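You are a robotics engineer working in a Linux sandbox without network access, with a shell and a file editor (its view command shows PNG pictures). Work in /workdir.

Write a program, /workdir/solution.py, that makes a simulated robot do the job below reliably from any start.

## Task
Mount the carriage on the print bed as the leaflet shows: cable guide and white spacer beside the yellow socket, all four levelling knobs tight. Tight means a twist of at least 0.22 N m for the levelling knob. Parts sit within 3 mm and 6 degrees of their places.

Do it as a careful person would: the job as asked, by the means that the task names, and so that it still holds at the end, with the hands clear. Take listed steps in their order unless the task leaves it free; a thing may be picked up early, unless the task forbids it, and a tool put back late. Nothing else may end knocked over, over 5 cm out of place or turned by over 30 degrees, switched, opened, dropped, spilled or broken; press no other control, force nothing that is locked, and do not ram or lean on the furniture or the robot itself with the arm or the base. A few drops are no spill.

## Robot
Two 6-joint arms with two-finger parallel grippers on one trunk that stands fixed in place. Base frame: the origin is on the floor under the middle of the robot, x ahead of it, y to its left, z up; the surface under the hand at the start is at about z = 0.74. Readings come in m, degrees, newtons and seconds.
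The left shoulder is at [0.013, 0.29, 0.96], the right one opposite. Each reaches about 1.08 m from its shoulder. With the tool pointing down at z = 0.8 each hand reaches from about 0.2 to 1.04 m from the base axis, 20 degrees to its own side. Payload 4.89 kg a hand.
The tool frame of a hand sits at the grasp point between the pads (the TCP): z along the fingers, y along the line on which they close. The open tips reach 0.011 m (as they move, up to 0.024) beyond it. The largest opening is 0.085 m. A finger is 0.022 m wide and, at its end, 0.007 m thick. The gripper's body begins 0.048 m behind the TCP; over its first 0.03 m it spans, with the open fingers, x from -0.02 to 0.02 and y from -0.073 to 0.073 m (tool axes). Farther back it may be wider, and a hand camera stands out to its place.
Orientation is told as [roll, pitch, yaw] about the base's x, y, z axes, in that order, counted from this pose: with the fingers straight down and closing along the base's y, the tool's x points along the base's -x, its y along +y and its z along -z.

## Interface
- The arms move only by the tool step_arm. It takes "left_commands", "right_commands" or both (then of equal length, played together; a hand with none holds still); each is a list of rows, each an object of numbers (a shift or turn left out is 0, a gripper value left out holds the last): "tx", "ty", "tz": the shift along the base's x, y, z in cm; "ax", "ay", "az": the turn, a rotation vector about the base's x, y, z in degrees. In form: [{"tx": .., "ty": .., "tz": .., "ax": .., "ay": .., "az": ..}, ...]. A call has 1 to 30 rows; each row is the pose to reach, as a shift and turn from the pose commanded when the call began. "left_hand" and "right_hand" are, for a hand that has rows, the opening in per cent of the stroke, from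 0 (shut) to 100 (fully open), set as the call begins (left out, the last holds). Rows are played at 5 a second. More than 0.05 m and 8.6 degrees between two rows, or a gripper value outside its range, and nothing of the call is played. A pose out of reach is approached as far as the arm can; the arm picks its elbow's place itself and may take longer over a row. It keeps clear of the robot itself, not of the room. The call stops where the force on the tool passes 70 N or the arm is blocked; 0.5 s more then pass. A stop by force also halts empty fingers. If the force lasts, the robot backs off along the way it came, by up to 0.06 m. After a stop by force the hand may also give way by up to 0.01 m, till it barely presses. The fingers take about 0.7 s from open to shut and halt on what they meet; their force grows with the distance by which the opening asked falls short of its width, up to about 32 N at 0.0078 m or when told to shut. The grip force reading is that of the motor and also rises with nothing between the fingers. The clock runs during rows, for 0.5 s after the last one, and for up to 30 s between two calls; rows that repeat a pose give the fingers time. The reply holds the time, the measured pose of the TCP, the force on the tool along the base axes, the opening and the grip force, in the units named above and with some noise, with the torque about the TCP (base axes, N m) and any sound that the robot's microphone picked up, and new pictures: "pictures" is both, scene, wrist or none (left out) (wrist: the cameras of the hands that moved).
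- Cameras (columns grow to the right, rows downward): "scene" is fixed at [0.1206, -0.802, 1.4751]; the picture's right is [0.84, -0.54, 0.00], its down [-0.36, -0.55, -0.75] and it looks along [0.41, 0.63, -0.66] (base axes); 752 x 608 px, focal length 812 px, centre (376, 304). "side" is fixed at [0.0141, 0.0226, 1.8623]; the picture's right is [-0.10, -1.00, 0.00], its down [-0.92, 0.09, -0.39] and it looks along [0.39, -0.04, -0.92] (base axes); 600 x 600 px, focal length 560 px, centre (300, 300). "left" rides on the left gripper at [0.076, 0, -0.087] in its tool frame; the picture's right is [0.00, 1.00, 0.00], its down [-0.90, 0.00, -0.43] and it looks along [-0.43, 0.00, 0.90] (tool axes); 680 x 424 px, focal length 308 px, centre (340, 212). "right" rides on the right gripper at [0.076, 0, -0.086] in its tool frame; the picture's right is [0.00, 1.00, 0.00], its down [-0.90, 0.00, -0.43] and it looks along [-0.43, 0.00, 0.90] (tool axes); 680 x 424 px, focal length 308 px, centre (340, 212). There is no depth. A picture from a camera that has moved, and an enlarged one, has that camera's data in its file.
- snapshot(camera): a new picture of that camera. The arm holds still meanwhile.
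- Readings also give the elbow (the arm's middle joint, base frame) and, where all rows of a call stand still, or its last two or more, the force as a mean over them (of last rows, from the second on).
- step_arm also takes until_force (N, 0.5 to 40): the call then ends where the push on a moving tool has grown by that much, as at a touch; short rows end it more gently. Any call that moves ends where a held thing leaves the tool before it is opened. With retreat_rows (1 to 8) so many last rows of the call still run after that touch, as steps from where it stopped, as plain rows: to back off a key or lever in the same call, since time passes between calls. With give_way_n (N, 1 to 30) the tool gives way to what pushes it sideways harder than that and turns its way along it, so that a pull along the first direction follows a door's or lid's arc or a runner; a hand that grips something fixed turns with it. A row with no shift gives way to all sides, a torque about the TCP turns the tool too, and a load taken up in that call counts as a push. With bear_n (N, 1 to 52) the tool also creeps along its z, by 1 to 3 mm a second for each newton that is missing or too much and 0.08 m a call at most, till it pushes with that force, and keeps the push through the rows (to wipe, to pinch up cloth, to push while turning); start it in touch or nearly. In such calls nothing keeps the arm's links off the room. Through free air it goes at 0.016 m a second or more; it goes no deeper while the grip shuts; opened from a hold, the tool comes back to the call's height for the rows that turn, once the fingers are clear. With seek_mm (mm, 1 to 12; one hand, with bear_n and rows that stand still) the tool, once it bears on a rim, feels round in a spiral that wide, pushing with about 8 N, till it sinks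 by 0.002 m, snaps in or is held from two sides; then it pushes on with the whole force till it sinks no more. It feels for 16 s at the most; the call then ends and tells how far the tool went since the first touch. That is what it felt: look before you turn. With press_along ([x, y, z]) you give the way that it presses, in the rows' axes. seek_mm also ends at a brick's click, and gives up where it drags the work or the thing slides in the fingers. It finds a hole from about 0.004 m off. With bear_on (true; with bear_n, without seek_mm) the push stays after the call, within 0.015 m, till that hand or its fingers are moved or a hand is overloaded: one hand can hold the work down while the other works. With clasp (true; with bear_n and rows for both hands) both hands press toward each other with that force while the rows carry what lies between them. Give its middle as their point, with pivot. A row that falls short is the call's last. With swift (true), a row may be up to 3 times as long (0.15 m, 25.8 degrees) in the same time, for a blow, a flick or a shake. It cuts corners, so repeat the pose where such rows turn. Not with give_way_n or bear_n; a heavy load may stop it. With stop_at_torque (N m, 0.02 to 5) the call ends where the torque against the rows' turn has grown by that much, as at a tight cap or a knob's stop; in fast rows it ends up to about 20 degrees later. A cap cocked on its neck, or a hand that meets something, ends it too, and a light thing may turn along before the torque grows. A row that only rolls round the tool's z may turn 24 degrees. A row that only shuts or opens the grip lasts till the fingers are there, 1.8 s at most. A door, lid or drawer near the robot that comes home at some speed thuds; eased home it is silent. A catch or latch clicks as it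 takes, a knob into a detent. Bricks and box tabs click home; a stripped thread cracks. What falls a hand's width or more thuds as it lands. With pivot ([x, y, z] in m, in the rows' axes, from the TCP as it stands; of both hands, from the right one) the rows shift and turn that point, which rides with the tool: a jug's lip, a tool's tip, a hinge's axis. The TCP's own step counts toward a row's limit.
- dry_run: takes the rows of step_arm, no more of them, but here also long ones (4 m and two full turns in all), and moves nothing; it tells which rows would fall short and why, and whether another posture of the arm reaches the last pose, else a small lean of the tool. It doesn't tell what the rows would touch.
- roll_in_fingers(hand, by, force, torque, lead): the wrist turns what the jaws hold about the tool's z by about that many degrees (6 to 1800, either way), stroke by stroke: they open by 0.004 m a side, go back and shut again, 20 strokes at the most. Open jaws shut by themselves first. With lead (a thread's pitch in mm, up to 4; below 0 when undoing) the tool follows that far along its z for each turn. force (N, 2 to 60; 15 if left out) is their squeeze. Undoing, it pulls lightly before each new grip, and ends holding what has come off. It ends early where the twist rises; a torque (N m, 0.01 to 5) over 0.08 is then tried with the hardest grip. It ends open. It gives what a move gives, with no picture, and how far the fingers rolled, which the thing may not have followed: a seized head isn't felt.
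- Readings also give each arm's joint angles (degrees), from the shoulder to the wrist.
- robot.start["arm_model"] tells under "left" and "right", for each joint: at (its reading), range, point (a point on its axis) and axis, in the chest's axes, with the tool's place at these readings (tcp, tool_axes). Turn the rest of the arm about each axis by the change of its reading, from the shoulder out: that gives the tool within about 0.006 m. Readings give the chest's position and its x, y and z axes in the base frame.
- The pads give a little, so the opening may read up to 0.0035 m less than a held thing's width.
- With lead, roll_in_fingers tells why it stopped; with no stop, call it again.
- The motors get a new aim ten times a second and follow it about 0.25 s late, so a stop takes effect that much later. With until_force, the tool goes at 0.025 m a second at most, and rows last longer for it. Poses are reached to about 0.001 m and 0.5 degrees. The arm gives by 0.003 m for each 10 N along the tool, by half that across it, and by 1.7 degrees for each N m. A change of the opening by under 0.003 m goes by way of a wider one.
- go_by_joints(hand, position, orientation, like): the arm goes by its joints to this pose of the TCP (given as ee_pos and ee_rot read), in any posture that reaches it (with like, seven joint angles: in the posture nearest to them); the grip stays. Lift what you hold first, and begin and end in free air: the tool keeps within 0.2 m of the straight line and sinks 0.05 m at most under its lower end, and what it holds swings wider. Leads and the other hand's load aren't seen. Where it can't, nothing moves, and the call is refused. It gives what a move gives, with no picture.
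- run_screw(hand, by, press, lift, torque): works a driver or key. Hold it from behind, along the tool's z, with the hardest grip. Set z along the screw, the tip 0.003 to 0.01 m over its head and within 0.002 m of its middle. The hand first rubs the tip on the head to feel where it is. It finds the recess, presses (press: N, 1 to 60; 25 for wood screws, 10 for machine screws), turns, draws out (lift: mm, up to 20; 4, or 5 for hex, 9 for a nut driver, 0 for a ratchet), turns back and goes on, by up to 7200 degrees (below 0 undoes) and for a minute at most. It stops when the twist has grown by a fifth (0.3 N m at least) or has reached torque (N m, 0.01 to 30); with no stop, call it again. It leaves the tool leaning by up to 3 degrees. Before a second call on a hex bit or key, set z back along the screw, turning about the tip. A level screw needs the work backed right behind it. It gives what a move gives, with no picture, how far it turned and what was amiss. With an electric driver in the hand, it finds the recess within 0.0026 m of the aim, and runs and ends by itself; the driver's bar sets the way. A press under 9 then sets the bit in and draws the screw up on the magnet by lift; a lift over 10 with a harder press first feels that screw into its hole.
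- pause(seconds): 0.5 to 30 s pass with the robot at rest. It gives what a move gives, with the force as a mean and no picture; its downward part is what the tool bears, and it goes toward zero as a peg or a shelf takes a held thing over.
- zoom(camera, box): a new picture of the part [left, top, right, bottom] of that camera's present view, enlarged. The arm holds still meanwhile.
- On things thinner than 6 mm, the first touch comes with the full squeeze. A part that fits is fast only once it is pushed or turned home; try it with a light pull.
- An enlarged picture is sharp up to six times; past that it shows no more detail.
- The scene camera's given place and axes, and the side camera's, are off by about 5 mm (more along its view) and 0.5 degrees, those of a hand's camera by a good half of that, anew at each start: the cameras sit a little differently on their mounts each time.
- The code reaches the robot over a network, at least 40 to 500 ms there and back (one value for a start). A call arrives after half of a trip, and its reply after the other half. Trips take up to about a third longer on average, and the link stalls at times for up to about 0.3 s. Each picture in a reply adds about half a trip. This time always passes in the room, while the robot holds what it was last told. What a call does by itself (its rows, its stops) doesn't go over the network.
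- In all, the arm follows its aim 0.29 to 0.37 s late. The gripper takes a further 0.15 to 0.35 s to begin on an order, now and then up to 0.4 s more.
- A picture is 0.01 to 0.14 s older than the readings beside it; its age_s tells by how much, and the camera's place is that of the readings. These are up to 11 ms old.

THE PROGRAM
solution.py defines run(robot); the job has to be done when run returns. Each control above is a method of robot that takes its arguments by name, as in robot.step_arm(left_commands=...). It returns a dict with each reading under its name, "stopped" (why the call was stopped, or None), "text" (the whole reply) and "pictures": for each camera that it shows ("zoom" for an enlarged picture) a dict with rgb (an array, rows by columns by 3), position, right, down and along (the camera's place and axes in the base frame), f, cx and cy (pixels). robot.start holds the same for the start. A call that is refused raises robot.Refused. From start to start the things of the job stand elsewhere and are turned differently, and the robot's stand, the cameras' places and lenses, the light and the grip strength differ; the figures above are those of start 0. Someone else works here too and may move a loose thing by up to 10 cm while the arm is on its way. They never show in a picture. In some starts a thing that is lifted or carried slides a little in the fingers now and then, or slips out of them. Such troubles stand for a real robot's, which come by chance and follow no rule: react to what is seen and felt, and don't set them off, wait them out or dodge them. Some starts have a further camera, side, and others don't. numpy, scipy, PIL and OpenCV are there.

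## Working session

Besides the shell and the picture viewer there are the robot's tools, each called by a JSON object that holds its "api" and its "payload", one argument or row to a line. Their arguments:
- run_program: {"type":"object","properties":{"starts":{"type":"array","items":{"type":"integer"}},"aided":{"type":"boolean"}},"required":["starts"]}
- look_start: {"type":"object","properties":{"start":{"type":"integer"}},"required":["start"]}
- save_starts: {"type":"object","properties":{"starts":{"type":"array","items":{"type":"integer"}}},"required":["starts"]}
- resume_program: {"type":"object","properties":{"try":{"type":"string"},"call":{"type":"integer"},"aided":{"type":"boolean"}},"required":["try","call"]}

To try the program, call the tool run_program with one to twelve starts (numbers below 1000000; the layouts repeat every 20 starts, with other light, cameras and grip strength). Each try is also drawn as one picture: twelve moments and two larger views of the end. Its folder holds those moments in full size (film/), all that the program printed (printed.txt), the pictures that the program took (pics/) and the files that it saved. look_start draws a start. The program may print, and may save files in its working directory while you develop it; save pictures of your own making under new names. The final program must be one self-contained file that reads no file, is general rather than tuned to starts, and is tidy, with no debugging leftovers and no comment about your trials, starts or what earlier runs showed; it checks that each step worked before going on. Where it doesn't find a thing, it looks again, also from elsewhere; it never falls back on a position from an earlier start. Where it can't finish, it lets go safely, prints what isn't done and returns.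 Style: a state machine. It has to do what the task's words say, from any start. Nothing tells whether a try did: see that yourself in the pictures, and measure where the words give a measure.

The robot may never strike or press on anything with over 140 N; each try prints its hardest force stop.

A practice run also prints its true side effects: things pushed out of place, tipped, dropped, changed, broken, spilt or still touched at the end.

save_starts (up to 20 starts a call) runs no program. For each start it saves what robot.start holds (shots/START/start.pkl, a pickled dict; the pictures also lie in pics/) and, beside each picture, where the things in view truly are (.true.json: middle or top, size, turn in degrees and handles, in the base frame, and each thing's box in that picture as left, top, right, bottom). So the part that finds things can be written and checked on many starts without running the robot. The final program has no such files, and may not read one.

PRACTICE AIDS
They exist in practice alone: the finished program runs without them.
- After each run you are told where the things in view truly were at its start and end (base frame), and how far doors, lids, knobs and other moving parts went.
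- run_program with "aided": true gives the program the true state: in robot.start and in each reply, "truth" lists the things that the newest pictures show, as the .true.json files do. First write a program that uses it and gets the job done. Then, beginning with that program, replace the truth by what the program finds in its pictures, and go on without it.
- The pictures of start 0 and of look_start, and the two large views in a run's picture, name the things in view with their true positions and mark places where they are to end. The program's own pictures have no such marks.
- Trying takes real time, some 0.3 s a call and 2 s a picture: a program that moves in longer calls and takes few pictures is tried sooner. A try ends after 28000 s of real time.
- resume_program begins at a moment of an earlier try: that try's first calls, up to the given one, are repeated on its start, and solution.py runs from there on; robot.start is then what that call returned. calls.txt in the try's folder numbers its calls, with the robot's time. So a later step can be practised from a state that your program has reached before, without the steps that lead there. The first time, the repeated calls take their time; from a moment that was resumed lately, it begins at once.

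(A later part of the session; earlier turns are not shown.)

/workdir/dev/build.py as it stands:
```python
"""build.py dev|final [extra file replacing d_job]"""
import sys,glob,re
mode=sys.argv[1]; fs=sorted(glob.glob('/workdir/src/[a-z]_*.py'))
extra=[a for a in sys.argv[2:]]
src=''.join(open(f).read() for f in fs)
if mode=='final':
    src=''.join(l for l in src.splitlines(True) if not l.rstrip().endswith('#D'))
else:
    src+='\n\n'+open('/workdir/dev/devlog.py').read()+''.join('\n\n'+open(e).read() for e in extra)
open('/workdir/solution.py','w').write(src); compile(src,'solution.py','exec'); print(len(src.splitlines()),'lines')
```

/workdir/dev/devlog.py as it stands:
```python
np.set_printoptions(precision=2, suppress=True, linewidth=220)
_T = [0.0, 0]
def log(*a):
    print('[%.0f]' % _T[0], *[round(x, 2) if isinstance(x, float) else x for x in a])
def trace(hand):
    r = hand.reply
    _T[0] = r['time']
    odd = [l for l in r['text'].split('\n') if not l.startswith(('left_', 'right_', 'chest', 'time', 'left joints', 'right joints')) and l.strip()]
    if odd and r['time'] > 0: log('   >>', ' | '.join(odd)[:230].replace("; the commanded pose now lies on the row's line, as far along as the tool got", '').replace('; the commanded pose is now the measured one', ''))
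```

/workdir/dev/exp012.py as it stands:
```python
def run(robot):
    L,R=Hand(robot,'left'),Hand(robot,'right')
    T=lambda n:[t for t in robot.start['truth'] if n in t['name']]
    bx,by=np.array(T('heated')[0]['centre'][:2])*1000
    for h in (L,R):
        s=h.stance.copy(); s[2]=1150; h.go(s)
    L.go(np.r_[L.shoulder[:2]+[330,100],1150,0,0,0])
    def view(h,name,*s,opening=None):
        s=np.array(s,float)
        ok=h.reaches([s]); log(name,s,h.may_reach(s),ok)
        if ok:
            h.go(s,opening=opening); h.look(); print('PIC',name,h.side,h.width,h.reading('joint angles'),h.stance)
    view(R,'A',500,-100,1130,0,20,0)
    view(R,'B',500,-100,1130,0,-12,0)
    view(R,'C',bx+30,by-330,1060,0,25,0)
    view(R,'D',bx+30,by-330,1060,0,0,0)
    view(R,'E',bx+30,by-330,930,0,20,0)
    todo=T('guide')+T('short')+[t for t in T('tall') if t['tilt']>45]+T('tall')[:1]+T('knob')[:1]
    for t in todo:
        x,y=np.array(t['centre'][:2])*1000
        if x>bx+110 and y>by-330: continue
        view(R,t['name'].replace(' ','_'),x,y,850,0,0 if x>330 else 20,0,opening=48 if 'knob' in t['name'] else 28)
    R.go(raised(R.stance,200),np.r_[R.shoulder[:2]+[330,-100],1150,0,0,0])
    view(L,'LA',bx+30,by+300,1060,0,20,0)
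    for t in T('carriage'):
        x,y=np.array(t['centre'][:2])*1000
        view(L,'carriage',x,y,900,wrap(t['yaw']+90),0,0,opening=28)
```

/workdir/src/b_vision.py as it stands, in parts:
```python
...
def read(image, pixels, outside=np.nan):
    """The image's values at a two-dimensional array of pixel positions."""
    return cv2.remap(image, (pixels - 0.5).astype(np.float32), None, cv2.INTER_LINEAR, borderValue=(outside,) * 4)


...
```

{"api": "run_program", "payload": {
  "starts": [0,1,2,3,4,5,6,7,8,9],
  "aided": true
}}

```text
start 0: the program ran to its end; ended at 32 s after 34 calls; force stops 0; side effects: none; picture: runs/012_start0/film.png
truly, at the start (base frame, m): heated print bed middle [0.417, 0.076, 0.761], turned -89.0 degrees; cable guide middle [0.487, -0.343, 0.751], turned -97.0 degrees; short spacer middle [0.436, -0.369, 0.751], turned -72.0 degrees; tall spacer middle [0.535, -0.167, 0.753], turned -80.0 degrees; tall spacer middle [0.483, -0.278, 0.753], turned -42.0 degrees; tall spacer middle [0.364, -0.367, 0.753], turned 87.0 degrees; bed carriage middle [0.439, 0.365, 0.755], turned -93.0 degrees; levelling knob middle [0.389, -0.159, 0.751], turned -21.0 degrees; levelling knob middle [0.341, -0.219, 0.751], turned -60.0 degrees; levelling knob middle [0.465, -0.188, 0.751], turned 70.0 degrees; levelling knob middle [0.429, -0.261, 0.751], turned -97.0 degrees; print bed leaflet middle [0.69, -0.039, 0.873], turned -94.0 degrees; print bed fittings tray middle [0.424, -0.265, 0.746], turned -97.0 degrees; print bed parts tray middle [0.439, 0.365, 0.746], turned -93.0 degrees
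truly, at the end (base frame, m): heated print bed middle [0.417, 0.076, 0.761], turned -89.0 degrees; cable guide middle [0.487, -0.343, 0.751], turned -97.0 degrees; short spacer middle [0.436, -0.369, 0.751], turned -72.0 degrees; tall spacer middle [0.535, -0.167, 0.753], turned -80.0 degrees; tall spacer middle [0.483, -0.278, 0.753], turned -42.0 degrees; tall spacer middle [0.364, -0.367, 0.753], turned 87.0 degrees; bed carriage middle [0.439, 0.365, 0.755], turned -93.0 degrees; levelling knob middle [0.389, -0.159, 0.751], turned -21.0 degrees; levelling knob middle [0.341, -0.219, 0.751], turned -60.0 degrees; levelling knob middle [0.465, -0.188, 0.751], turned 70.0 degrees; levelling knob middle [0.429, -0.261, 0.751], turned -97.0 degrees; print bed parts tray middle [0.439, 0.365, 0.746], turned -93.0 degrees
[7] A [ 500. -100. 1130.    0.   20.    0.] True True
PIC A right 85.4 [19.  15.2  0.  71.8 68.  83.9 18. ] [ 499.  -100.4 1130.1   -0.1   19.9   -0.3]
[10] B [ 500. -100. 1130.    0.  -12.    0.] True True
PIC B right 85.4 [ 23.8  -0.3   0.   95.7 106.5  94.6  23.2] [ 500.9  -99.9 1131.     0.1  -12.     0.2]
[12] C [ 447. -254. 1060.    0.   25.    0.] True True
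PIC C right 85.4 [ 3.4  3.   0.  96.3 74.1 88.2  3.1] [ 447.1 -255.2 1059.7   -0.    25.2    0.3]
[14] D [ 447. -254. 1060.    0.    0.    0.] True True
PIC D right 85.4 [  4.8 -11.7   0.  112.6 101.3  90.1   5. ] [ 447.7 -253.6 1060.5   -0.2   -0.4   -0.1]
[16] E [ 447. -254.  930.    0.   20.    0.] True True
PIC E right 85.4 [  3.8   6.1   0.  113.2  99.1  88.7   3.3] [ 446.9 -254.1  929.1    0.3   20.3    0.1]
[18] cable_guide [ 487. -343.  850.    0.    0.    0.] True True
PIC cable_guide right 28.1 [ -7.6   6.6   0.  130.9 137.6  90.2  -7.7] [ 487.7 -342.5  851.1    0.1    0.    -0.2]
[20] short_spacer [ 436. -369.  850.    0.    0.    0.] True True
PIC short_spacer right 28.1 [-12.8  -0.7   0.  139.2 138.6  90.1 -12.4] [ 436.  -368.6  849.7   -0.4   -0.1   -0.1]
[22] levelling_knob [ 389. -159.  850.    0.    0.    0.] True True
PIC levelling_knob right 48.099999999999994 [ 19.6   4.7   0.  133.5 138.2  89.8  19.4] [ 388.  -160.2  849.     0.1    0.1    0.2]
[28] LA [ 447.  376. 1060.    0.   20.    0.] True True
PIC LA left 85.5 [-11.2  -4.    0.  102.9  79.2  93.8 -10.5] [ 446.3  375.9 1062.2   -0.    20.1    0. ]
[30] carriage [439. 365. 900.  -3.   0.   0.] True True
PIC carriage left 27.900000000000002 [-12.2  -6.8   0.  134.8 128.1  90.1 -15.1] [439.3 365.3 899.1  -2.9  -0.1   0.2]

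start 1: the program ran to its end; ended at 36 s after 34 calls; force stops 0; side effects: none; picture: runs/012_start1/film.png
truly, at the start (base frame, m): heated print bed middle [0.412, 0.05, 0.761], turned 14.0 degrees; cable guide middle [0.351, -0.446, 0.747], turned -77.0 degrees; short spacer middle [0.451, -0.35, 0.751], turned -56.0 degrees; tall spacer middle [0.572, -0.149, 0.747], turned -88.0 degrees; tall spacer middle [0.481, -0.246, 0.753], turned 2.0 degrees; tall spacer middle [0.375, -0.374, 0.749], turned 115.0 degrees; bed carriage middle [0.428, 0.378, 0.755], turned -99.0 degrees; levelling knob middle [0.351, -0.162, 0.751], turned -90.0 degrees; levelling knob middle [0.353, -0.262, 0.751], turned -148.0 degrees; levelling knob middle [0.443, -0.146, 0.751], turned 151.0 degrees; levelling knob middle [0.426, -0.232, 0.751], turned -90.0 degrees; print bed leaflet middle [0.72, 0.041, 0.873], turned -87.0 degrees; print bed fittings tray middle [0.421, -0.237, 0.746], turned -90.0 degrees; print bed parts tray middle [0.428, 0.378, 0.746], turned -99.0 degrees
truly, at the end (base frame, m): heated print bed middle [0.412, 0.05, 0.761], turned 14.0 degrees; cable guide middle [0.351, -0.446, 0.747], turned -77.0 degrees; short spacer middle [0.451, -0.35, 0.751], turned -56.0 degrees; tall spacer middle [0.572, -0.149, 0.747], turned -88.0 degrees; tall spacer middle [0.481, -0.246, 0.753], turned 2.0 degrees; tall spacer middle [0.375, -0.374, 0.749], turned 115.0 degrees; bed carriage middle [0.428, 0.378, 0.755], turned -99.0 degrees; levelling knob middle [0.351, -0.162, 0.751], turned -90.0 degrees; levelling knob middle [0.353, -0.262, 0.751], turned -148.0 degrees; levelling knob middle [0.443, -0.146, 0.751], turned 151.0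 degrees; levelling knob middle [0.426, -0.232, 0.751], turned -90.0 degrees; print bed parts tray middle [0.428, 0.378, 0.746], turned -99.0 degrees; print bed leaflet middle [0.72, 0.041, 0.873], turned -87.0 degrees
[7] A [ 500. -100. 1130.    0.   20.    0.] True True
PIC A right 85.3 [19.3 15.3  0.  72.1 68.4 83.7 18.1] [ 498.5  -97.  1127.8    0.    20.    -0.2]
[9] B [ 500. -100. 1130.    0.  -12.    0.] True True
PIC B right 85.3 [ 23.7  -0.7   0.   95.7 106.2  94.5  23.1] [ 499.2 -101.9 1133.4    0.1  -12.     0.3]
[12] C [ 442. -280. 1060.    0.   25.    0.] True True
PIC C right 85.3 [ 0.6  1.1  0.  98.3 74.5 89.6  0.5] [ 442.5 -280.4 1059.3    0.    24.9    0.2]
[14] D [ 442. -280. 1060.    0.    0.    0.] True True
PIC D right 85.3 [  0.9 -13.7   0.  114.1 100.3  90.2   1.1] [ 442.  -280.8 1059.6   -0.1    0.1   -0.2]
[17] E [ 442. -280.  930.    0.   20.    0.] True True
PIC E right 85.3 [  0.5   4.2   0.  115.3  99.5  89.8   0.5] [ 442.6 -282.1  929.5    0.    19.9    0. ]
[19] cable_guide [ 351. -446.  850.    0.    0.    0.] True True
PIC cable_guide right 27.599999999999998 [-31.6 -16.2   0.  150.9 134.5  90.3 -31.4] [ 350.1 -442.6  849.7   -0.2    0.4   -0.1]
[22] short_spacer [ 451. -350.  850.    0.    0.    0.] True True
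PIC short_spacer right 27.599999999999998 [ -9.5   1.9   0.  136.6 138.8  90.1  -9.7] [ 452.2 -350.1  849.9    0.3   -0.3   -0.2]
[24] levelling_knob [ 351. -162.  850.    0.    0.    0.] True True
PIC levelling_knob right 47.5 [ 21.5   0.2   0.  137.9 138.2  89.9  21.7] [ 348.7 -161.8  851.3   -0.2    0.     0.1]
[31] LA [ 442.  350. 1060.    0.   20.    0.] True True
PIC LA left 85.4 [ -7.4  -3.6   0.  102.8  79.4  92.7  -6.9] [ 445.1  346.2 1060.2    0.    20.     0.3]
[33] carriage [428. 378. 900.  -9.   0.   0.] True True
PIC carriage left 27.900000000000002 [-14.9  -9.1   0.  136.6 127.5  89.8 -24. ] [427.  378.2 899.1  -9.1  -0.1  -0.2]

start 2: the program ran to its end; ended at 32 s after 34 calls; force stops 0; side effects: none; picture: runs/012_start2/film.png
truly, at the start (base frame, m): heated print bed middle [0.635, 0.073, 0.761], turned -95.0 degrees; cable guide middle [0.709, -0.294, 0.751], turned -133.0 degrees; short spacer middle [0.684, -0.348, 0.747], turned 149.0 degrees; tall spacer middle [0.796, -0.095, 0.749], turned 127.0 degrees; tall spacer middle [0.734, -0.237, 0.753], turned -97.0 degrees; tall spacer middle [0.581, -0.287, 0.753], turned -88.0 degrees; bed carriage middle [0.653, 0.379, 0.755], turned -94.0 degrees; levelling knob middle [0.551, -0.139, 0.751], turned 151.0 degrees; levelling knob middle [0.548, -0.236, 0.751], turned 76.0 degrees; levelling knob middle [0.647, -0.12, 0.751], turned -79.0 degrees; levelling knob middle [0.61, -0.224, 0.751], turned 164.0 degrees; print bed fittings tray middle [0.648, -0.214, 0.746], turned -88.0 degrees; print bed parts tray middle [0.653, 0.379, 0.746], turned -94.0 degrees
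truly, at the end (base frame, m): heated print bed middle [0.635, 0.073, 0.761], turned -95.0 degrees; cable guide middle [0.709, -0.294, 0.751], turned -133.0 degrees; short spacer middle [0.684, -0.348, 0.747], turned 149.0 degrees; tall spacer middle [0.796, -0.095, 0.749], turned 127.0 degrees; tall spacer middle [0.734, -0.237, 0.753], turned -97.0 degrees; tall spacer middle [0.581, -0.287, 0.753], turned -88.0 degrees; bed carriage middle [0.653, 0.379, 0.755], turned -94.0 degrees; levelling knob middle [0.551, -0.139, 0.751], turned 151.0 degrees; levelling knob middle [0.548, -0.236, 0.751], turned 76.0 degrees; levelling knob middle [0.647, -0.12, 0.751], turned -79.0 degrees; levelling knob middle [0.61, -0.224, 0.751], turned 164.0 degrees; print bed parts tray middle [0.653, 0.379, 0.746], turned -94.0 degrees
[6] A [ 500. -100. 1130.    0.   20.    0.] True True
PIC A right 85.1 [18.9 15.4  0.  71.8 68.  83.8 17.6] [ 500.1 -100.5 1128.9    0.2   20.1   -0.1]
[9] B [ 500. -100. 1130.    0.  -12.    0.] True True
PIC B right 85.1 [ 23.9  -0.3   0.   95.6 106.2  94.6  23.4] [ 500.2  -99.9 1130.9    0.   -11.8    0.2]
[11] C [ 665. -257. 1060.    0.   25.    0.] True True
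PIC C right 85.1 [ 2.3 32.9  0.  56.6 64.5 89.1  2.2] [ 665.2 -257.8 1059.1   -0.1   25.    -0.1]
[13] D [ 665. -257. 1060.    0.    0.    0.] True True
PIC D right 85.1 [ 2.8 16.8  0.  82.6 99.8 90.1  2.9] [ 663.9 -256.6 1060.9   -0.1   -0.3   -0.1]
[15] E [ 665. -257.  930.    0.   20.    0.] True True
PIC E right 85.1 [ 2.5 32.5  0.  76.3 88.9 89.2  2.4] [ 664.3 -256.6  930.    -0.1   20.    -0.1]
[17] cable_guide [ 709. -294.  850.    0.    0.    0.] True True
PIC cable_guide right 27.7 [ -0.9  32.3   0.   92.8 124.8  89.7  -0.9] [ 708.8 -294.6  851.5    0.     0.2    0.3]
[19] short_spacer [ 684. -348.  850.    0.    0.    0.] True True
PIC short_spacer right 27.7 [ -5.6  29.    0.   98.9 127.8  90.2  -5.7] [ 684.8 -347.7  848.7    0.     0.1   -0.2]
[20] levelling_knob [ 551. -139.  850.    0.    0.    0.] True True
PIC levelling_knob right 47.6 [ 16.2  22.    0.  109.9 131.9  90.   16.2] [ 552.  -137.9  850.3    0.     0.     0. ]
[27] LA [ 665.  373. 1060.    0.   20.    0.] True True
PIC LA left 85.1 [-7.2 26.7  0.  66.1 73.  92.7 -6.7] [ 665.5  372.8 1059.3    0.1   19.9    0.3]
[30] carriage [653. 379. 900.  -4.   0.   0.] True True
PIC carriage left 27.5 [ -9.2  20.7   0.  102.3 122.6  89.7 -13.4] [651.8 379.4 901.7  -4.2   0.3  -0.3]

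start 3: the program ran to its end; ended at 40 s after 34 calls; force stops 0; side effects: none; picture: runs/012_start3/film.png
truly, at the start (base frame, m): heated print bed middle [0.397, 0.171, 0.761], turned -96.0 degrees; cable guide middle [0.512, -0.187, 0.751], turned -99.0 degrees; short spacer middle [0.299, -0.302, 0.747], turned -148.0 degrees; tall spacer middle [0.509, -0.073, 0.753], turned 101.0 degrees; tall spacer middle [0.555, -0.129, 0.749], turned 159.0 degrees; tall spacer middle [0.373, -0.331, 0.749], turned 3.0 degrees; bed carriage middle [0.419, 0.481, 0.755], turned -99.0 degrees; levelling knob middle [0.329, -0.035, 0.751], turned -170.0 degrees; levelling knob middle [0.319, -0.156, 0.751], turned -76.0 degrees; levelling knob middle [0.448, -0.063, 0.751], turned 146.0 degrees; levelling knob middle [0.426, -0.132, 0.751], turned -90.0 degrees; print bed leaflet middle [0.693, 0.068, 0.873], turned -87.0 degrees; print bed parts tray middle [0.419, 0.481, 0.746], turned -99.0 degrees; print bed fittings tray middle [0.421, -0.137, 0.746], turned -90.0 degrees
truly, at the end (base frame, m): heated print bed middle [0.397, 0.171, 0.761], turned -96.0 degrees; cable guide middle [0.512, -0.187, 0.751], turned -99.0 degrees; short spacer middle [0.299, -0.302, 0.747], turned -148.0 degrees; tall spacer middle [0.509, -0.073, 0.753], turned 101.0 degrees; tall spacer middle [0.555, -0.129, 0.749], turned 159.0 degrees; tall spacer middle [0.373, -0.331, 0.749], turned 3.0 degrees; bed carriage middle [0.419, 0.481, 0.755], turned -99.0 degrees; levelling knob middle [0.329, -0.035, 0.751], turned -170.0 degrees; levelling knob middle [0.319, -0.156, 0.751], turned -76.0 degrees; levelling knob middle [0.448, -0.063, 0.751],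 turned 146.0 degrees; levelling knob middle [0.426, -0.132, 0.751], turned -90.0 degrees; print bed parts tray middle [0.419, 0.481, 0.746], turned -99.0 degrees
[6] A [ 500. -100. 1130.    0.   20.    0.] True True
PIC A right 85.1 [18.9 15.4  0.  71.6 67.9 83.8 17.9] [ 499.9 -100.  1130.9    0.    20.    -0.2]
[9] B [ 500. -100. 1130.    0.  -12.    0.] True True
PIC B right 85.1 [ 23.9  -0.4   0.   95.8 106.5  94.7  23.4] [ 500.1  -99.9 1130.2    0.1  -12.     0.1]
[12] C [ 427. -159. 1060.    0.   25.    0.] True True
PIC C right 85.1 [14.6  5.6  0.  93.6 75.1 83.8 13.3] [ 427.5 -158.4 1060.1    0.1   24.8    0.1]
[15] D [ 427. -159. 1060.    0.    0.    0.] True True
PIC D right 85.1 [ 17.9  -7.3   0.  108.9 101.4  89.8  18.1] [ 426.9 -160.  1059.8   -0.2    0.3    0.1]
[18] E [ 427. -159.  930.    0.   20.    0.] True True
PIC E right 85.1 [ 15.3   8.6   0.  110.4 100.1  84.9  14.6] [ 426.6 -158.1  929.3   -0.1   19.6    0. ]
[20] cable_guide [ 512. -187.  850.    0.    0.    0.] True True
PIC cable_guide right 27.400000000000002 [ 11.8  15.5   0.  119.1 134.1  89.9  11.8] [ 512.7 -188.   851.7    0.     0.5    0. ]
[23] short_spacer [ 299. -302.  850.    0.   20.    0.] True True
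PIC short_spacer right 27.400000000000002 [ -2.9  -8.6   0.  142.1 113.9  91.   -2.6] [ 299.8 -302.   848.6   -0.1   19.7   -0.1]
[26] levelling_knob [329. -35. 850.   0.  20.   0.] True True
PIC levelling_knob right 47.7 [ 32.9  16.    0.  115.8 114.6  79.5  31. ] [327.6 -34.7 849.8   0.2  20.2  -0.2]
[35] LA [ 427.  471. 1060.    0.   20.    0.] True True
PIC LA left 85.1 [-23.7  -6.6   0.  106.1  81.   98.  -22.3] [ 426.7  471.6 1058.7    0.1   20.1    0.1]
[37] carriage [419. 481. 900.  -9.   0.   0.] True True
PIC carriage left 27.799999999999997 [-31.3 -10.1   0.  136.9 126.7  90.1 -40.4] [418.6 481.8 900.9  -9.2   0.2   0. ]

start 4: the program ran to its end; ended at 51 s after 37 calls; force stops 0; side effects: none; picture: runs/012_start4/film.png
truly, at the start (base frame, m): heated print bed middle [0.411, -0.06, 0.761], turned -89.0 degrees; cable guide middle [0.441, -0.526, 0.747], turned -84.0 degrees; short spacer middle [0.328, -0.532, 0.747], turned 75.0 degrees; tall spacer middle [0.508, -0.225, 0.749], turned -135.0 degrees; tall spacer middle [0.507, -0.357, 0.749], turned 107.0 degrees; tall spacer middle [0.235, -0.402, 0.749], turned -142.0 degrees; bed carriage middle [0.342, 0.25, 0.755], turned -94.0 degrees; levelling knob middle [0.306, -0.247, 0.751], turned -117.0 degrees; levelling knob middle [0.275, -0.314, 0.751], turned 90.0 degrees; levelling knob middle [0.378, -0.235, 0.751], turned 21.0 degrees; levelling knob middle [0.362, -0.349, 0.751], turned 76.0 degrees; print bed leaflet middle [0.66, 0.055, 0.873], turned -88.0 degrees; print bed fittings tray middle [0.371, -0.337, 0.746], turned -90.0 degrees
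truly, at the end (base frame, m): heated print bed middle [0.411, -0.06, 0.761], turned -89.0 degrees; cable guide middle [0.441, -0.526, 0.747], turned -84.0 degrees; short spacer middle [0.328, -0.532, 0.747], turned 75.0 degrees; tall spacer middle [0.508, -0.225, 0.749], turned -135.0 degrees; tall spacer middle [0.507, -0.357, 0.749], turned 107.0 degrees; tall spacer middle [0.235, -0.402, 0.749], turned -142.0 degrees; bed carriage middle [0.342, 0.25, 0.755], turned -94.0 degrees; levelling knob middle [0.306, -0.247, 0.751], turned -117.0 degrees; levelling knob middle [0.275, -0.314, 0.751], turned 90.0 degrees; levelling knob middle [0.378, -0.235, 0.751], turned 21.0 degrees; levelling knob middle [0.362, -0.349, 0.751], turned 76.0 degrees; print bed parts tray middle [0.342, 0.25, 0.746], turned -94.0 degrees; print bed leaflet middle [0.66, 0.055, 0.873], turned -88.0 degrees; print bed fittings tray middle [0.371, -0.337, 0.746], turned -90.0 degrees
[8] A [ 500. -100. 1130.    0.   20.    0.] True True
PIC A right 85.1 [18.8 15.3  0.  71.8 68.2 83.7 17.8] [ 500.9 -100.4 1129.5    0.    19.9    0. ]
[12] B [ 500. -100. 1130.    0.  -12.    0.] True True
PIC B right 85.1 [ 23.9  -0.3   0.   95.6 106.2  94.6  23.5] [ 499.5  -99.7 1130.8   -0.   -11.8    0.2]
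[15] C [ 441. -390. 1060.    0.   25.    0.] True True
PIC C right 85.1 [-12.3  -1.5   0.  101.1  75.5  95.  -11.2] [ 443.4 -388.3 1058.5   -0.    24.6    0.1]
[19] D [ 441. -390. 1060.    0.    0.    0.] True True
PIC D right 85.1 [-15.9 -17.5   0.  116.5  98.6  90.5 -15.7] [ 440.1 -391.6 1060.8   -0.2    0.5   -0.4]
[22] E [ 441. -390.  930.    0.   20.    0.] True True
PIC E right 85.1 [-13.1   1.1   0.  118.4 100.1  94.5 -12.5] [ 440.1 -390.2  931.2    0.2   19.9    0. ]
[25] cable_guide [ 441. -526.  850.    0.    0.    0.] True True
PIC cable_guide right 27.900000000000002 [-35.3   1.5   0.  136.8 138.1  89.9 -35.5] [ 440.8 -524.7  850.2    0.2    0.     0.2]
[28] short_spacer [ 328. -532.  850.    0.   20.    0.] True True
PIC short_spacer right 27.900000000000002 [-39.1  -4.    0.  139.2 119.5 102.4 -37.2] [ 328.1 -532.6  851.3   -0.2   19.9   -0.1]
[31] tall_spacer [ 508. -225.  850.    0.    0.    0.] True True
PIC tall_spacer right 27.900000000000002 [  7.6  13.1   0.  123.2 136.2  89.9   7.5] [ 505.  -225.1  848.2    0.2    0.1    0.1]
[35] levelling_knob [ 306. -247.  850.    0.   20.    0.] True True
PIC levelling_knob right 47.9 [  6.6  -3.7   0.  137.9 114.5  87.7   6.3] [ 307.6 -246.4  849.1   -0.1   19.9    0. ]
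[43] LA [ 441.  240. 1060.    0.   20.    0.] True True
PIC LA left 85.5 [ 5.8  0.1  0.  99.3 79.5 88.2  5.3] [ 442.4  238.7 1059.3   -0.2   20.     0.1]
[46] carriage [342. 250. 900.  -4.   0.   0.] True True
PIC carriage left 28.299999999999997 [  6.8 -16.8   0.  141.6 125.   89.9   2.9] [341.9 250.5 901.6  -3.9  -0.2  -0.1]

start 5: the program ran to its end; ended at 36 s after 37 calls; force stops 0; side effects: none; picture: runs/012_start5/film.png
truly, at the start (base frame, m): heated print bed middle [0.634, 0.014, 0.761], turned -80.0 degrees; cable guide middle [0.685, -0.382, 0.751], turned -90.0 degrees; short spacer middle [0.639, -0.353, 0.751], turned 9.0 degrees; tall spacer middle [0.688, -0.146, 0.749], turned -136.0 degrees; tall spacer middle [0.698, -0.292, 0.753], turned -90.0 degrees; tall spacer middle [0.569, -0.404, 0.753], turned 65.0 degrees; bed carriage middle [0.63, 0.313, 0.755], turned -93.0 degrees; levelling knob middle [0.544, -0.212, 0.751], turned -110.0 degrees; levelling knob middle [0.512, -0.3, 0.751], turned 180.0 degrees; levelling knob middle [0.619, -0.236, 0.751], turned -90.0 degrees; levelling knob middle [0.618, -0.306, 0.751], turned -90.0 degrees; print bed parts tray middle [0.63, 0.313, 0.746], turned -93.0 degrees; print bed fittings tray middle [0.613, -0.311, 0.746], turned -90.0 degrees; print bed leaflet middle [0.891, 0.004, 0.873], turned -89.0 degrees
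truly, at the end (base frame, m): heated print bed middle [0.634, 0.014, 0.761], turned -80.0 degrees; cable guide middle [0.685, -0.382, 0.751], turned -90.0 degrees; short spacer middle [0.639, -0.353, 0.751], turned 9.0 degrees; tall spacer middle [0.688, -0.146, 0.749], turned -136.0 degrees; tall spacer middle [0.698, -0.292, 0.753], turned -90.0 degrees; tall spacer middle [0.569, -0.404, 0.753], turned 65.0 degrees; bed carriage middle [0.63, 0.313, 0.755], turned -93.0 degrees; levelling knob middle [0.544, -0.212, 0.751], turned -110.0 degrees; levelling knob middle [0.512, -0.3, 0.751], turned 180.0 degrees; levelling knob middle [0.619, -0.236, 0.751], turned -90.0 degrees; levelling knob middle [0.618, -0.306, 0.751], turned -90.0 degrees; print bed parts tray middle [0.63, 0.313, 0.746], turned -93.0 degrees; print bed leaflet middle [0.891, 0.004, 0.873], turned -89.0 degrees
[7] A [ 500. -100. 1130.    0.   20.    0.] True True
PIC A right 85.2 [18.6 15.2  0.  71.9 68.1 83.9 17.5] [ 501.  -102.5 1130.6    0.1   19.8   -0.1]
[10] B [ 500. -100. 1130.    0.  -12.    0.] True True
PIC B right 85.2 [ 23.9  -0.3   0.   95.7 106.3  94.6  23.4] [ 499.6  -99.9 1130.1    0.1  -11.8    0.2]
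[12] C [ 664. -316. 1060.    0.   25.    0.] True True
PIC C right 85.2 [-2.3 30.7  0.  59.6 65.4 91.1 -1.9] [ 662.1 -315.  1061.1   -0.2   25.    -0.2]
[14] D [ 664. -316. 1060.    0.    0.    0.] True True
PIC D right 85.2 [-3.  15.4  0.  84.4 99.8 89.9 -2.9] [ 665.  -316.9 1060.1   -0.1    0.1    0.1]
[16] E [ 664. -316.  930.    0.   20.    0.] True True
PIC E right 85.2 [-2.4 31.   0.  79.1 90.4 91.  -2.2] [ 663.9 -315.1  928.1   -0.1   19.8   -0.2]
[18] cable_guide [ 685. -382.  850.    0.    0.    0.] True True
PIC cable_guide right 27.5 [ -8.9  28.7   0.   99.2 127.7  89.7  -8.9] [ 686.3 -380.9  850.1    0.     0.1    0.3]
[21] short_spacer [ 639. -353.  850.    0.    0.    0.] True True
PIC short_spacer right 27.5 [ -6.7  23.6   0.  107.6 131.4  90.   -6.7] [ 637.9 -353.   849.9    0.    -0.2   -0.1]
[22] tall_spacer [ 688. -146.  850.    0.    0.    0.] True True
PIC tall_spacer right 27.5 [ 12.2  35.1   0.   88.2 123.1  89.9  12.2] [ 687.6 -147.1  849.9    0.     0.3    0. ]
[25] levelling_knob [ 544. -212.  850.    0.    0.    0.] True True
PIC levelling_knob right 47.800000000000004 [  8.3  17.2   0.  116.8 134.3  90.2   8.3] [ 544.4 -215.1  851.9    0.    -0.3   -0.1]
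[31] LA [ 664.  314. 1060.    0.   20.    0.] True True
PIC LA left 85.3 [-2.4 27.7  0.  64.7 72.2 90.9 -2.3] [ 664.5  315.4 1058.6   -0.1   20.2    0. ]
[34] carriage [630. 313. 900.  -3.   0.   0.] True True
PIC carriage left 27.799999999999997 [ -3.   18.7   0.  105.4 124.2  90.1  -6. ] [628.  316.5 901.6  -3.   -0.2   0.1]

start 6: the program ran to its end; ended at 41 s after 37 calls; force stops 0; side effects: none; picture: runs/012_start6/film.png
truly, at the start (base frame, m): heated print bed middle [0.65, 0.042, 0.761], turned -75.0 degrees; cable guide middle [0.757, -0.343, 0.751], turned -79.0 degrees; short spacer middle [0.583, -0.372, 0.747], turned -179.0 degrees; tall spacer middle [0.741, -0.178, 0.753], turned 87.0 degrees; tall spacer middle [0.782, -0.25, 0.753], turned -178.0 degrees; tall spacer middle [0.533, -0.318, 0.749], turned -77.0 degrees; bed carriage middle [0.664, 0.39, 0.755], turned -157.0 degrees; levelling knob middle [0.576, -0.139, 0.751], turned -172.0 degrees; levelling knob middle [0.601, -0.232, 0.751], turned -90.0 degrees; levelling knob middle [0.634, -0.16, 0.751], turned 96.0 degrees; levelling knob middle [0.676, -0.232, 0.751], turned -90.0 degrees; print bed fittings tray middle [0.671, -0.237, 0.746], turned -90.0 degrees; print bed parts tray middle [0.674, 0.381, 0.746], turned -78.0 degrees
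truly, at the end (base frame, m): heated print bed middle [0.65, 0.042, 0.761], turned -75.0 degrees; cable guide middle [0.757, -0.343, 0.751], turned -79.0 degrees; short spacer middle [0.583, -0.372, 0.747], turned -179.0 degrees; tall spacer middle [0.741, -0.178, 0.753], turned 87.0 degrees; tall spacer middle [0.782, -0.25, 0.753], turned -178.0 degrees; tall spacer middle [0.533, -0.318, 0.749], turned -77.0 degrees; bed carriage middle [0.664, 0.39, 0.755], turned -157.0 degrees; levelling knob middle [0.576, -0.139, 0.751], turned -172.0 degrees; levelling knob middle [0.601, -0.232, 0.751], turned -90.0 degrees; levelling knob middle [0.634, -0.16, 0.751], turned 96.0 degrees; levelling knob middle [0.676, -0.232, 0.751], turned -90.0 degrees; print bed parts tray middle [0.674, 0.381, 0.746], turned -78.0 degrees
[7] A [ 500. -100. 1130.    0.   20.    0.] True True
PIC A right 85.2 [19.1 15.4  0.  71.7 68.1 83.7 17.9] [ 499.4  -98.2 1129.7    0.1   20.    -0.1]
[10] B [ 500. -100. 1130.    0.  -12.    0.] True True
PIC B right 85.2 [ 23.8  -0.4   0.   95.7 106.2  94.7  23.3] [ 499.8 -100.8 1130.6    0.1  -11.9    0.1]
[12] C [ 680. -288. 1060.    0.   25.    0.] True True
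PIC C right 85.2 [-0.3 34.1  0.  54.4 63.8 90.  -0.2] [ 680.4 -289.3 1060.1   -0.1   24.7    0.1]
[15] D [ 680. -288. 1060.    0.    0.    0.] True True
PIC D right 85.2 [-0.1 18.2  0.  80.7 98.6 90.2  0.2] [ 678.9 -287.4 1060.2   -0.2    0.3   -0.2]
[17] E [ 680. -288.  930.    0.   20.    0.] True True
PIC E right 85.2 [-0.2 33.8  0.  74.3 88.1 90.  -0.4] [ 680.8 -288.1  929.3    0.2   20.     0.2]
[20] cable_guide [ 757. -343.  850.    0.    0.    0.] True True
PIC cable_guide right 28.299999999999997 [ -4.8  37.    0.   84.9 121.8  89.9  -4.9] [ 757.  -344.   849.7    0.1    0.1    0.1]
[22] short_spacer [ 583. -372.  850.    0.    0.    0.] True True
PIC short_spacer right 28.299999999999997 [ -9.3  17.4   0.  116.8 134.3  90.2  -8.9] [ 583.4 -370.8  850.8   -0.4   -0.1   -0.2]
[24] tall_spacer [ 741. -178.  850.    0.    0.    0.] True True
PIC tall_spacer right 28.299999999999997 [  8.9  39.4   0.   80.8 120.4  90.    8.8] [ 740.  -177.8  849.2    0.1   -0.2    0.1]
[27] levelling_knob [ 576. -139.  850.    0.    0.    0.] True True
PIC levelling_knob right 48.5 [ 15.4  24.4   0.  106.3 130.5  89.9  15.3] [ 576.2 -138.5  849.5    0.1    0.1    0.1]
[34] LA [ 680.  342. 1060.    0.   20.    0.] True True
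PIC LA left 85.0 [-4.6 29.6  0.  61.6 71.2 91.7 -4.3] [ 681.2  342.7 1060.3    0.1   20.     0.2]
[38] carriage [664. 390. 900. -67.   0.   0.] True True
PIC carriage left 27.7 [ -9.8  22.1   0.  100.7 122.7  90.1 -77.1] [663.7 388.5 899.8 -67.3   0.1   0. ]

start 7: the program ran to its end; ended at 47 s after 37 calls; force stops 0; side effects: none; picture: runs/012_start7/film.png
truly, at the start (base frame, m): heated print bed middle [0.398, 0.083, 0.761], turned -1.0 degrees; cable guide middle [0.65, -0.317, 0.747], turned 53.0 degrees; short spacer middle [0.407, -0.299, 0.751], turned -25.0 degrees; tall spacer middle [0.464, -0.116, 0.753], turned -5.0 degrees; tall spacer middle [0.652, -0.13, 0.749], turned -46.0 degrees; tall spacer middle [0.319, -0.241, 0.753], turned -54.0 degrees; bed carriage middle [0.43, 0.428, 0.755], turned -93.0 degrees; levelling knob middle [0.348, -0.096, 0.751], turned -150.0 degrees; levelling knob middle [0.351, -0.182, 0.751], turned -90.0 degrees; levelling knob middle [0.41, -0.097, 0.751], turned 87.0 degrees; levelling knob middle [0.414, -0.203, 0.751], turned 79.0 degrees; print bed leaflet middle [0.725, 0.116, 0.873], turned -90.0 degrees; print bed fittings tray middle [0.421, -0.187, 0.746], turned -90.0 degrees; print bed parts tray middle [0.43, 0.428, 0.746], turned -93.0 degrees
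truly, at the end (base frame, m): heated print bed middle [0.398, 0.083, 0.761], turned -1.0 degrees; cable guide middle [0.65, -0.317, 0.747], turned 53.0 degrees; short spacer middle [0.407, -0.299, 0.751], turned -25.0 degrees; tall spacer middle [0.464, -0.116, 0.753], turned -5.0 degrees; tall spacer middle [0.652, -0.13, 0.749], turned -46.0 degrees; tall spacer middle [0.319, -0.241, 0.753], turned -54.0 degrees; bed carriage middle [0.43, 0.428, 0.755], turned -93.0 degrees; levelling knob middle [0.348, -0.096, 0.751], turned -150.0 degrees; levelling knob middle [0.351, -0.182, 0.751], turned -90.0 degrees; levelling knob middle [0.41, -0.097, 0.751], turned 87.0 degrees; levelling knob middle [0.414, -0.203, 0.751], turned 79.0 degrees; print bed parts tray middle [0.43, 0.428, 0.746], turned -93.0 degrees; print bed leaflet middle [0.725, 0.116, 0.873], turned -90.0 degrees
[7] A [ 500. -100. 1130.    0.   20.    0.] True True
PIC A right 85.3 [19.  15.4  0.  71.8 68.1 83.9 17.9] [ 499.6  -99.1 1129.2    0.1   19.9   -0.2]
[9] B [ 500. -100. 1130.    0.  -12.    0.] True True
PIC B right 85.3 [ 23.8  -0.4   0.   95.8 106.6  94.6  23.4] [ 500.6 -100.  1130.5   -0.   -12.     0.3]
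[12] C [ 428. -247. 1060.    0.   25.    0.] True True
PIC C right 85.3 [ 4.4  0.8  0.  98.8 74.6 88.2  4.1] [ 429.2 -249.7 1057.9   -0.1   25.    -0.1]
[15] D [ 428. -247. 1060.    0.    0.    0.] True True
PIC D right 85.3 [  6.3 -13.9   0.  114.   99.9  90.1   6.3] [ 426.1 -244.9 1061.7    0.     0.1   -0.1]
[18] E [ 428. -247.  930.    0.   20.    0.] True True
PIC E right 85.3 [  4.9   3.8   0.  115.6  99.5  88.5   4.6] [ 428.1 -247.5  930.1   -0.    19.9   -0.1]
[21] cable_guide [ 650. -317.  850.    0.    0.    0.] True True
PIC cable_guide right 27.599999999999998 [ -3.2  25.4   0.  104.4 129.6  89.7  -3.3] [ 649.4 -317.6  850.5    0.1    0.2    0.3]
[25] short_spacer [ 407. -299.  850.    0.    0.    0.] True True
PIC short_spacer right 27.599999999999998 [ -1.9  -2.3   0.  140.7 138.4  90.1  -2. ] [ 407.8 -298.   849.6    0.1    0.    -0.1]
[28] tall_spacer [ 464. -116.  850.    0.    0.    0.] True True
PIC tall_spacer right 27.599999999999998 [ 21.9  15.1   0.  119.9 135.   90.1  22.1] [ 462.8 -114.4  850.7   -0.3    0.    -0.1]
[32] levelling_knob [348. -96. 850.   0.   0.   0.] True True
PIC levelling_knob right 47.6 [ 30.3   6.7   0.  131.2 138.1  90.1  30.3] [349.5 -96.1 849.3   0.   -0.2   0. ]
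[40] LA [ 428.  383. 1060.    0.   20.    0.] True True
PIC LA left 85.5 [-12.4  -6.3   0.  105.3  79.4  94.3 -11.7] [ 430.2  382.8 1059.8   -0.    20.1    0.1]
[42] carriage [430. 428. 900.  -3.   0.   0.] True True
PIC carriage left 28.0 [-22.5  -9.4   0.  136.2 126.8  89.7 -25.5] [430.1 427.2 902.3  -3.   -0.1  -0.2]

start 8: the program ran to its end; ended at 34 s after 34 calls; force stops 0; side effects: none; picture: runs/012_start8/film.png
truly, at the start (base frame, m): heated print bed middle [0.389, 0.133, 0.761], turned -88.0 degrees; cable guide middle [0.521, -0.216, 0.751], turned 29.0 degrees; short spacer middle [0.561, -0.295, 0.747], turned -44.0 degrees; tall spacer middle [0.507, -0.077, 0.753], turned -143.0 degrees; tall spacer middle [0.622, -0.095, 0.749], turned 7.0 degrees; tall spacer middle [0.323, -0.217, 0.753], turned 154.0 degrees; bed carriage middle [0.394, 0.453, 0.755], turned -86.0 degrees; levelling knob middle [0.331, -0.054, 0.751], turned 50.0 degrees; levelling knob middle [0.351, -0.132, 0.751], turned -90.0 degrees; levelling knob middle [0.415, -0.109, 0.751], turned 93.0 degrees; levelling knob middle [0.433, -0.17, 0.751], turned -1.0 degrees; print bed leaflet middle [0.719, 0.227, 0.873], turned -85.0 degrees; print bed parts tray middle [0.394, 0.453, 0.746], turned -86.0 degrees; print bed fittings tray middle [0.421, -0.137, 0.746], turned -90.0 degrees
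truly, at the end (base frame, m): heated print bed middle [0.389, 0.133, 0.761], turned -88.0 degrees; cable guide middle [0.521, -0.216, 0.751], turned 29.0 degrees; short spacer middle [0.561, -0.295, 0.747], turned -44.0 degrees; tall spacer middle [0.507, -0.077, 0.753], turned -143.0 degrees; tall spacer middle [0.622, -0.095, 0.749], turned 7.0 degrees; tall spacer middle [0.323, -0.217, 0.753], turned 154.0 degrees; bed carriage middle [0.394, 0.453, 0.755], turned -86.0 degrees; levelling knob middle [0.331, -0.054, 0.751], turned 50.0 degrees; levelling knob middle [0.351, -0.132, 0.751], turned -90.0 degrees; levelling knob middle [0.415, -0.109, 0.751], turned 93.0 degrees; levelling knob middle [0.433, -0.17, 0.751], turned -1.0 degrees; print bed parts tray middle [0.394, 0.453, 0.746], turned -86.0 degrees; print bed leaflet middle [0.719, 0.227, 0.873], turned -85.0 degrees
[6] A [ 500. -100. 1130.    0.   20.    0.] True True
PIC A right 85.1 [18.7 15.3  0.  71.4 67.8 83.8 17.6] [ 500.9 -101.3 1131.8    0.1   20.    -0.1]
[9] B [ 500. -100. 1130.    0.  -12.    0.] True True
PIC B right 85.1 [ 23.9  -0.1   0.   95.6 106.3  94.7  23.4] [ 500.8  -99.7 1129.4    0.1  -11.8    0.1]
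[11] C [ 419. -197. 1060.    0.   25.    0.] True True
PIC C right 85.1 [10.7  2.4  0.  96.9 74.7 85.5 10.1] [ 419.8 -195.8 1060.9   -0.4   24.9   -0.1]
[14] D [ 419. -197. 1060.    0.    0.    0.] True True
PIC D right 85.1 [ 13.4 -11.6   0.  112.8 101.4  90.2  13.3] [ 418.5 -198.  1058.5    0.1   -0.3   -0.1]
[16] E [ 419. -197.  930.    0.   20.    0.] True True
PIC E right 85.1 [ 11.3   5.7   0.  113.4  99.1  86.3  10.5] [ 418.8 -196.   931.     0.1   20.3   -0.1]
[18] cable_guide [ 521. -216.  850.    0.    0.    0.] True True
PIC cable_guide right 28.1 [  8.3  15.1   0.  120.6 135.7  89.6   8.1] [ 519.8 -215.6  848.2    0.2    0.     0.4]
[20] short_spacer [ 561. -295.  850.    0.    0.    0.] True True
PIC short_spacer right 28.1 [ -1.1  16.3   0.  118.4 134.6  90.1  -0.8] [ 559.8 -296.1  849.6   -0.3    0.1   -0.1]
[22] levelling_knob [331. -54. 850.   0.   0.   0.] True True
PIC levelling_knob right 47.7 [ 36.4   9.3   0.  127.7 137.2  90.2  36.2] [332.8 -53.5 850.8   0.2  -0.3   0. ]
[29] LA [ 419.  433. 1060.    0.   20.    0.] True True
PIC LA left 85.0 [-19.3  -7.9   0.  107.1  80.3  96.7 -18. ] [ 420.7  434.1 1059.2    0.2   20.     0.3]
[31] carriage [394. 453. 900.   4.   0.   0.] True True
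PIC carriage left 27.900000000000002 [-29.7 -15.4   0.  140.7 125.1  89.9 -25.9] [392.9 454.7 900.7   3.7   0.1  -0.2]

start 9: the program ran to its end; ended at 33 s after 34 calls; force stops 0; side effects: none; picture: runs/012_start9/film.png
truly, at the start (base frame, m): heated print bed middle [0.394, 0.135, 0.761], turned -95.0 degrees; cable guide middle [0.517, -0.24, 0.751], turned 85.0 degrees; short spacer middle [0.506, -0.313, 0.747], turned -89.0 degrees; tall spacer middle [0.574, -0.086, 0.749], turned 99.0 degrees; tall spacer middle [0.503, -0.138, 0.753], turned 113.0 degrees; tall spacer middle [0.392, -0.248, 0.753], turned -125.0 degrees; bed carriage middle [0.389, 0.412, 0.755], turned -91.0 degrees; levelling knob middle [0.321, -0.077, 0.751], turned 82.0 degrees; levelling knob middle [0.351, -0.132, 0.751], turned -90.0 degrees; levelling knob middle [0.483, -0.062, 0.751], turned -44.0 degrees; levelling knob middle [0.413, -0.149, 0.751], turned -163.0 degrees; print bed leaflet middle [0.707, 0.262, 0.873], turned -76.0 degrees; print bed fittings tray middle [0.421, -0.137, 0.746], turned -90.0 degrees; print bed parts tray middle [0.389, 0.412, 0.746], turned -91.0 degrees
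truly, at the end (base frame, m): heated print bed middle [0.394, 0.135, 0.761], turned -95.0 degrees; cable guide middle [0.517, -0.24, 0.751], turned 85.0 degrees; short spacer middle [0.506, -0.313, 0.747], turned -89.0 degrees; tall spacer middle [0.574, -0.086, 0.749], turned 99.0 degrees; tall spacer middle [0.503, -0.138, 0.753], turned 113.0 degrees; tall spacer middle [0.392, -0.248, 0.753], turned -125.0 degrees; bed carriage middle [0.389, 0.412, 0.755], turned -91.0 degrees; levelling knob middle [0.321, -0.077, 0.751], turned 82.0 degrees; levelling knob middle [0.351, -0.132, 0.751], turned -90.0 degrees; levelling knob middle [0.483, -0.062, 0.751], turned -44.0 degrees; levelling knob middle [0.413, -0.149, 0.751], turned -163.0 degrees; print bed parts tray middle [0.389, 0.412, 0.746], turned -91.0 degrees; print bed leaflet middle [0.707, 0.262, 0.873], turned -76.0 degrees
[7] A [ 500. -100. 1130.    0.   20.    0.] True True
PIC A right 85.2 [18.8 15.3  0.  71.9 68.3 83.6 17.6] [ 501.4  -99.9 1129.2    0.1   19.9    0.2]
[9] B [ 500. -100. 1130.    0.  -12.    0.] True True
PIC B right 85.2 [ 24.1   0.    0.   95.5 106.3  94.7  23.6] [ 501.   -98.3 1129.     0.   -11.8    0. ]
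[11] C [ 424. -195. 1060.    0.   25.    0.] True True
PIC C right 85.2 [10.8  3.   0.  95.9 74.3 85.7  9.9] [ 424.1 -195.3 1063.1   -0.    24.9   -0.2]
[13] D [ 424. -195. 1060.    0.    0.    0.] True True
PIC D right 85.2 [ 13.5 -10.6   0.  111.9 101.4  89.9  13.4] [ 424.1 -194.7 1058.9    0.1    0.     0.1]
[15] E [ 424. -195.  930.    0.   20.    0.] True True
PIC E right 85.2 [ 11.2   6.1   0.  113.1  99.5  86.1  10.7] [ 423.  -194.9  929.9   -0.2   20.1    0. ]
[17] cable_guide [ 517. -240.  850.    0.    0.    0.] True True
PIC cable_guide right 26.700000000000003 [  5.6  13.7   0.  122.1 135.6  90.    5.9] [ 518.  -240.4  849.8   -0.2    0.2    0. ]
[20] short_spacer [ 506. -313.  850.    0.    0.    0.] True True
PIC short_spacer right 26.700000000000003 [ -3.2   9.9   0.  127.7 137.9  90.2  -3.5] [ 505.5 -311.5  848.     0.3   -0.3   -0.3]
[21] levelling_knob [321. -77. 850.   0.  20.   0.] True True
PIC levelling_knob right 47.300000000000004 [ 28.9  11.6   0.  121.3 115.   80.4  27.7] [321.5 -76.5 852.   -0.3  20.2  -0.1]
[29] LA [ 424.  435. 1060.    0.   20.    0.] True True
PIC LA left 85.1 [-19.2  -7.6   0.  106.6  80.   96.6 -18. ] [ 422.7  433.8 1060.3    0.1   20.     0.2]
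[31] carriage [389. 412. 900.  -1.   0.   0.] True True
PIC carriage left 28.400000000000002 [-22.4 -16.1   0.  141.5 125.4  89.9 -23.3] [389.6 410.8 899.1  -0.9   0.   -0.1]
```

```bash
cd /workdir; python - <<'E'
s=open('dev/devlog.py').read()
s=s.replace("""    print('[%.0f]' % _T[0], *[round(x, 2) if isinstance(x, float) else x for x in a])""","""    with open('log.txt', 'a') as f: print('[%.0f]' % _T[0], *[round(x, 2) if isinstance(x, float) else x for x in a], file=f)""")
open('dev/devlog.py','w').write(s)
s=open('dev/exp012.py').read()
s=s.replace("print('PIC'","log('PIC'").replace("if x>bx+110 and y>by-330: continue","if x>bx+110 and y>by-330 and t['tilt']<45: continue")
open('dev/exp012.py','w').write(s)
E
python dev/build.py dev dev/exp012.py
```

```text
694 lines
```

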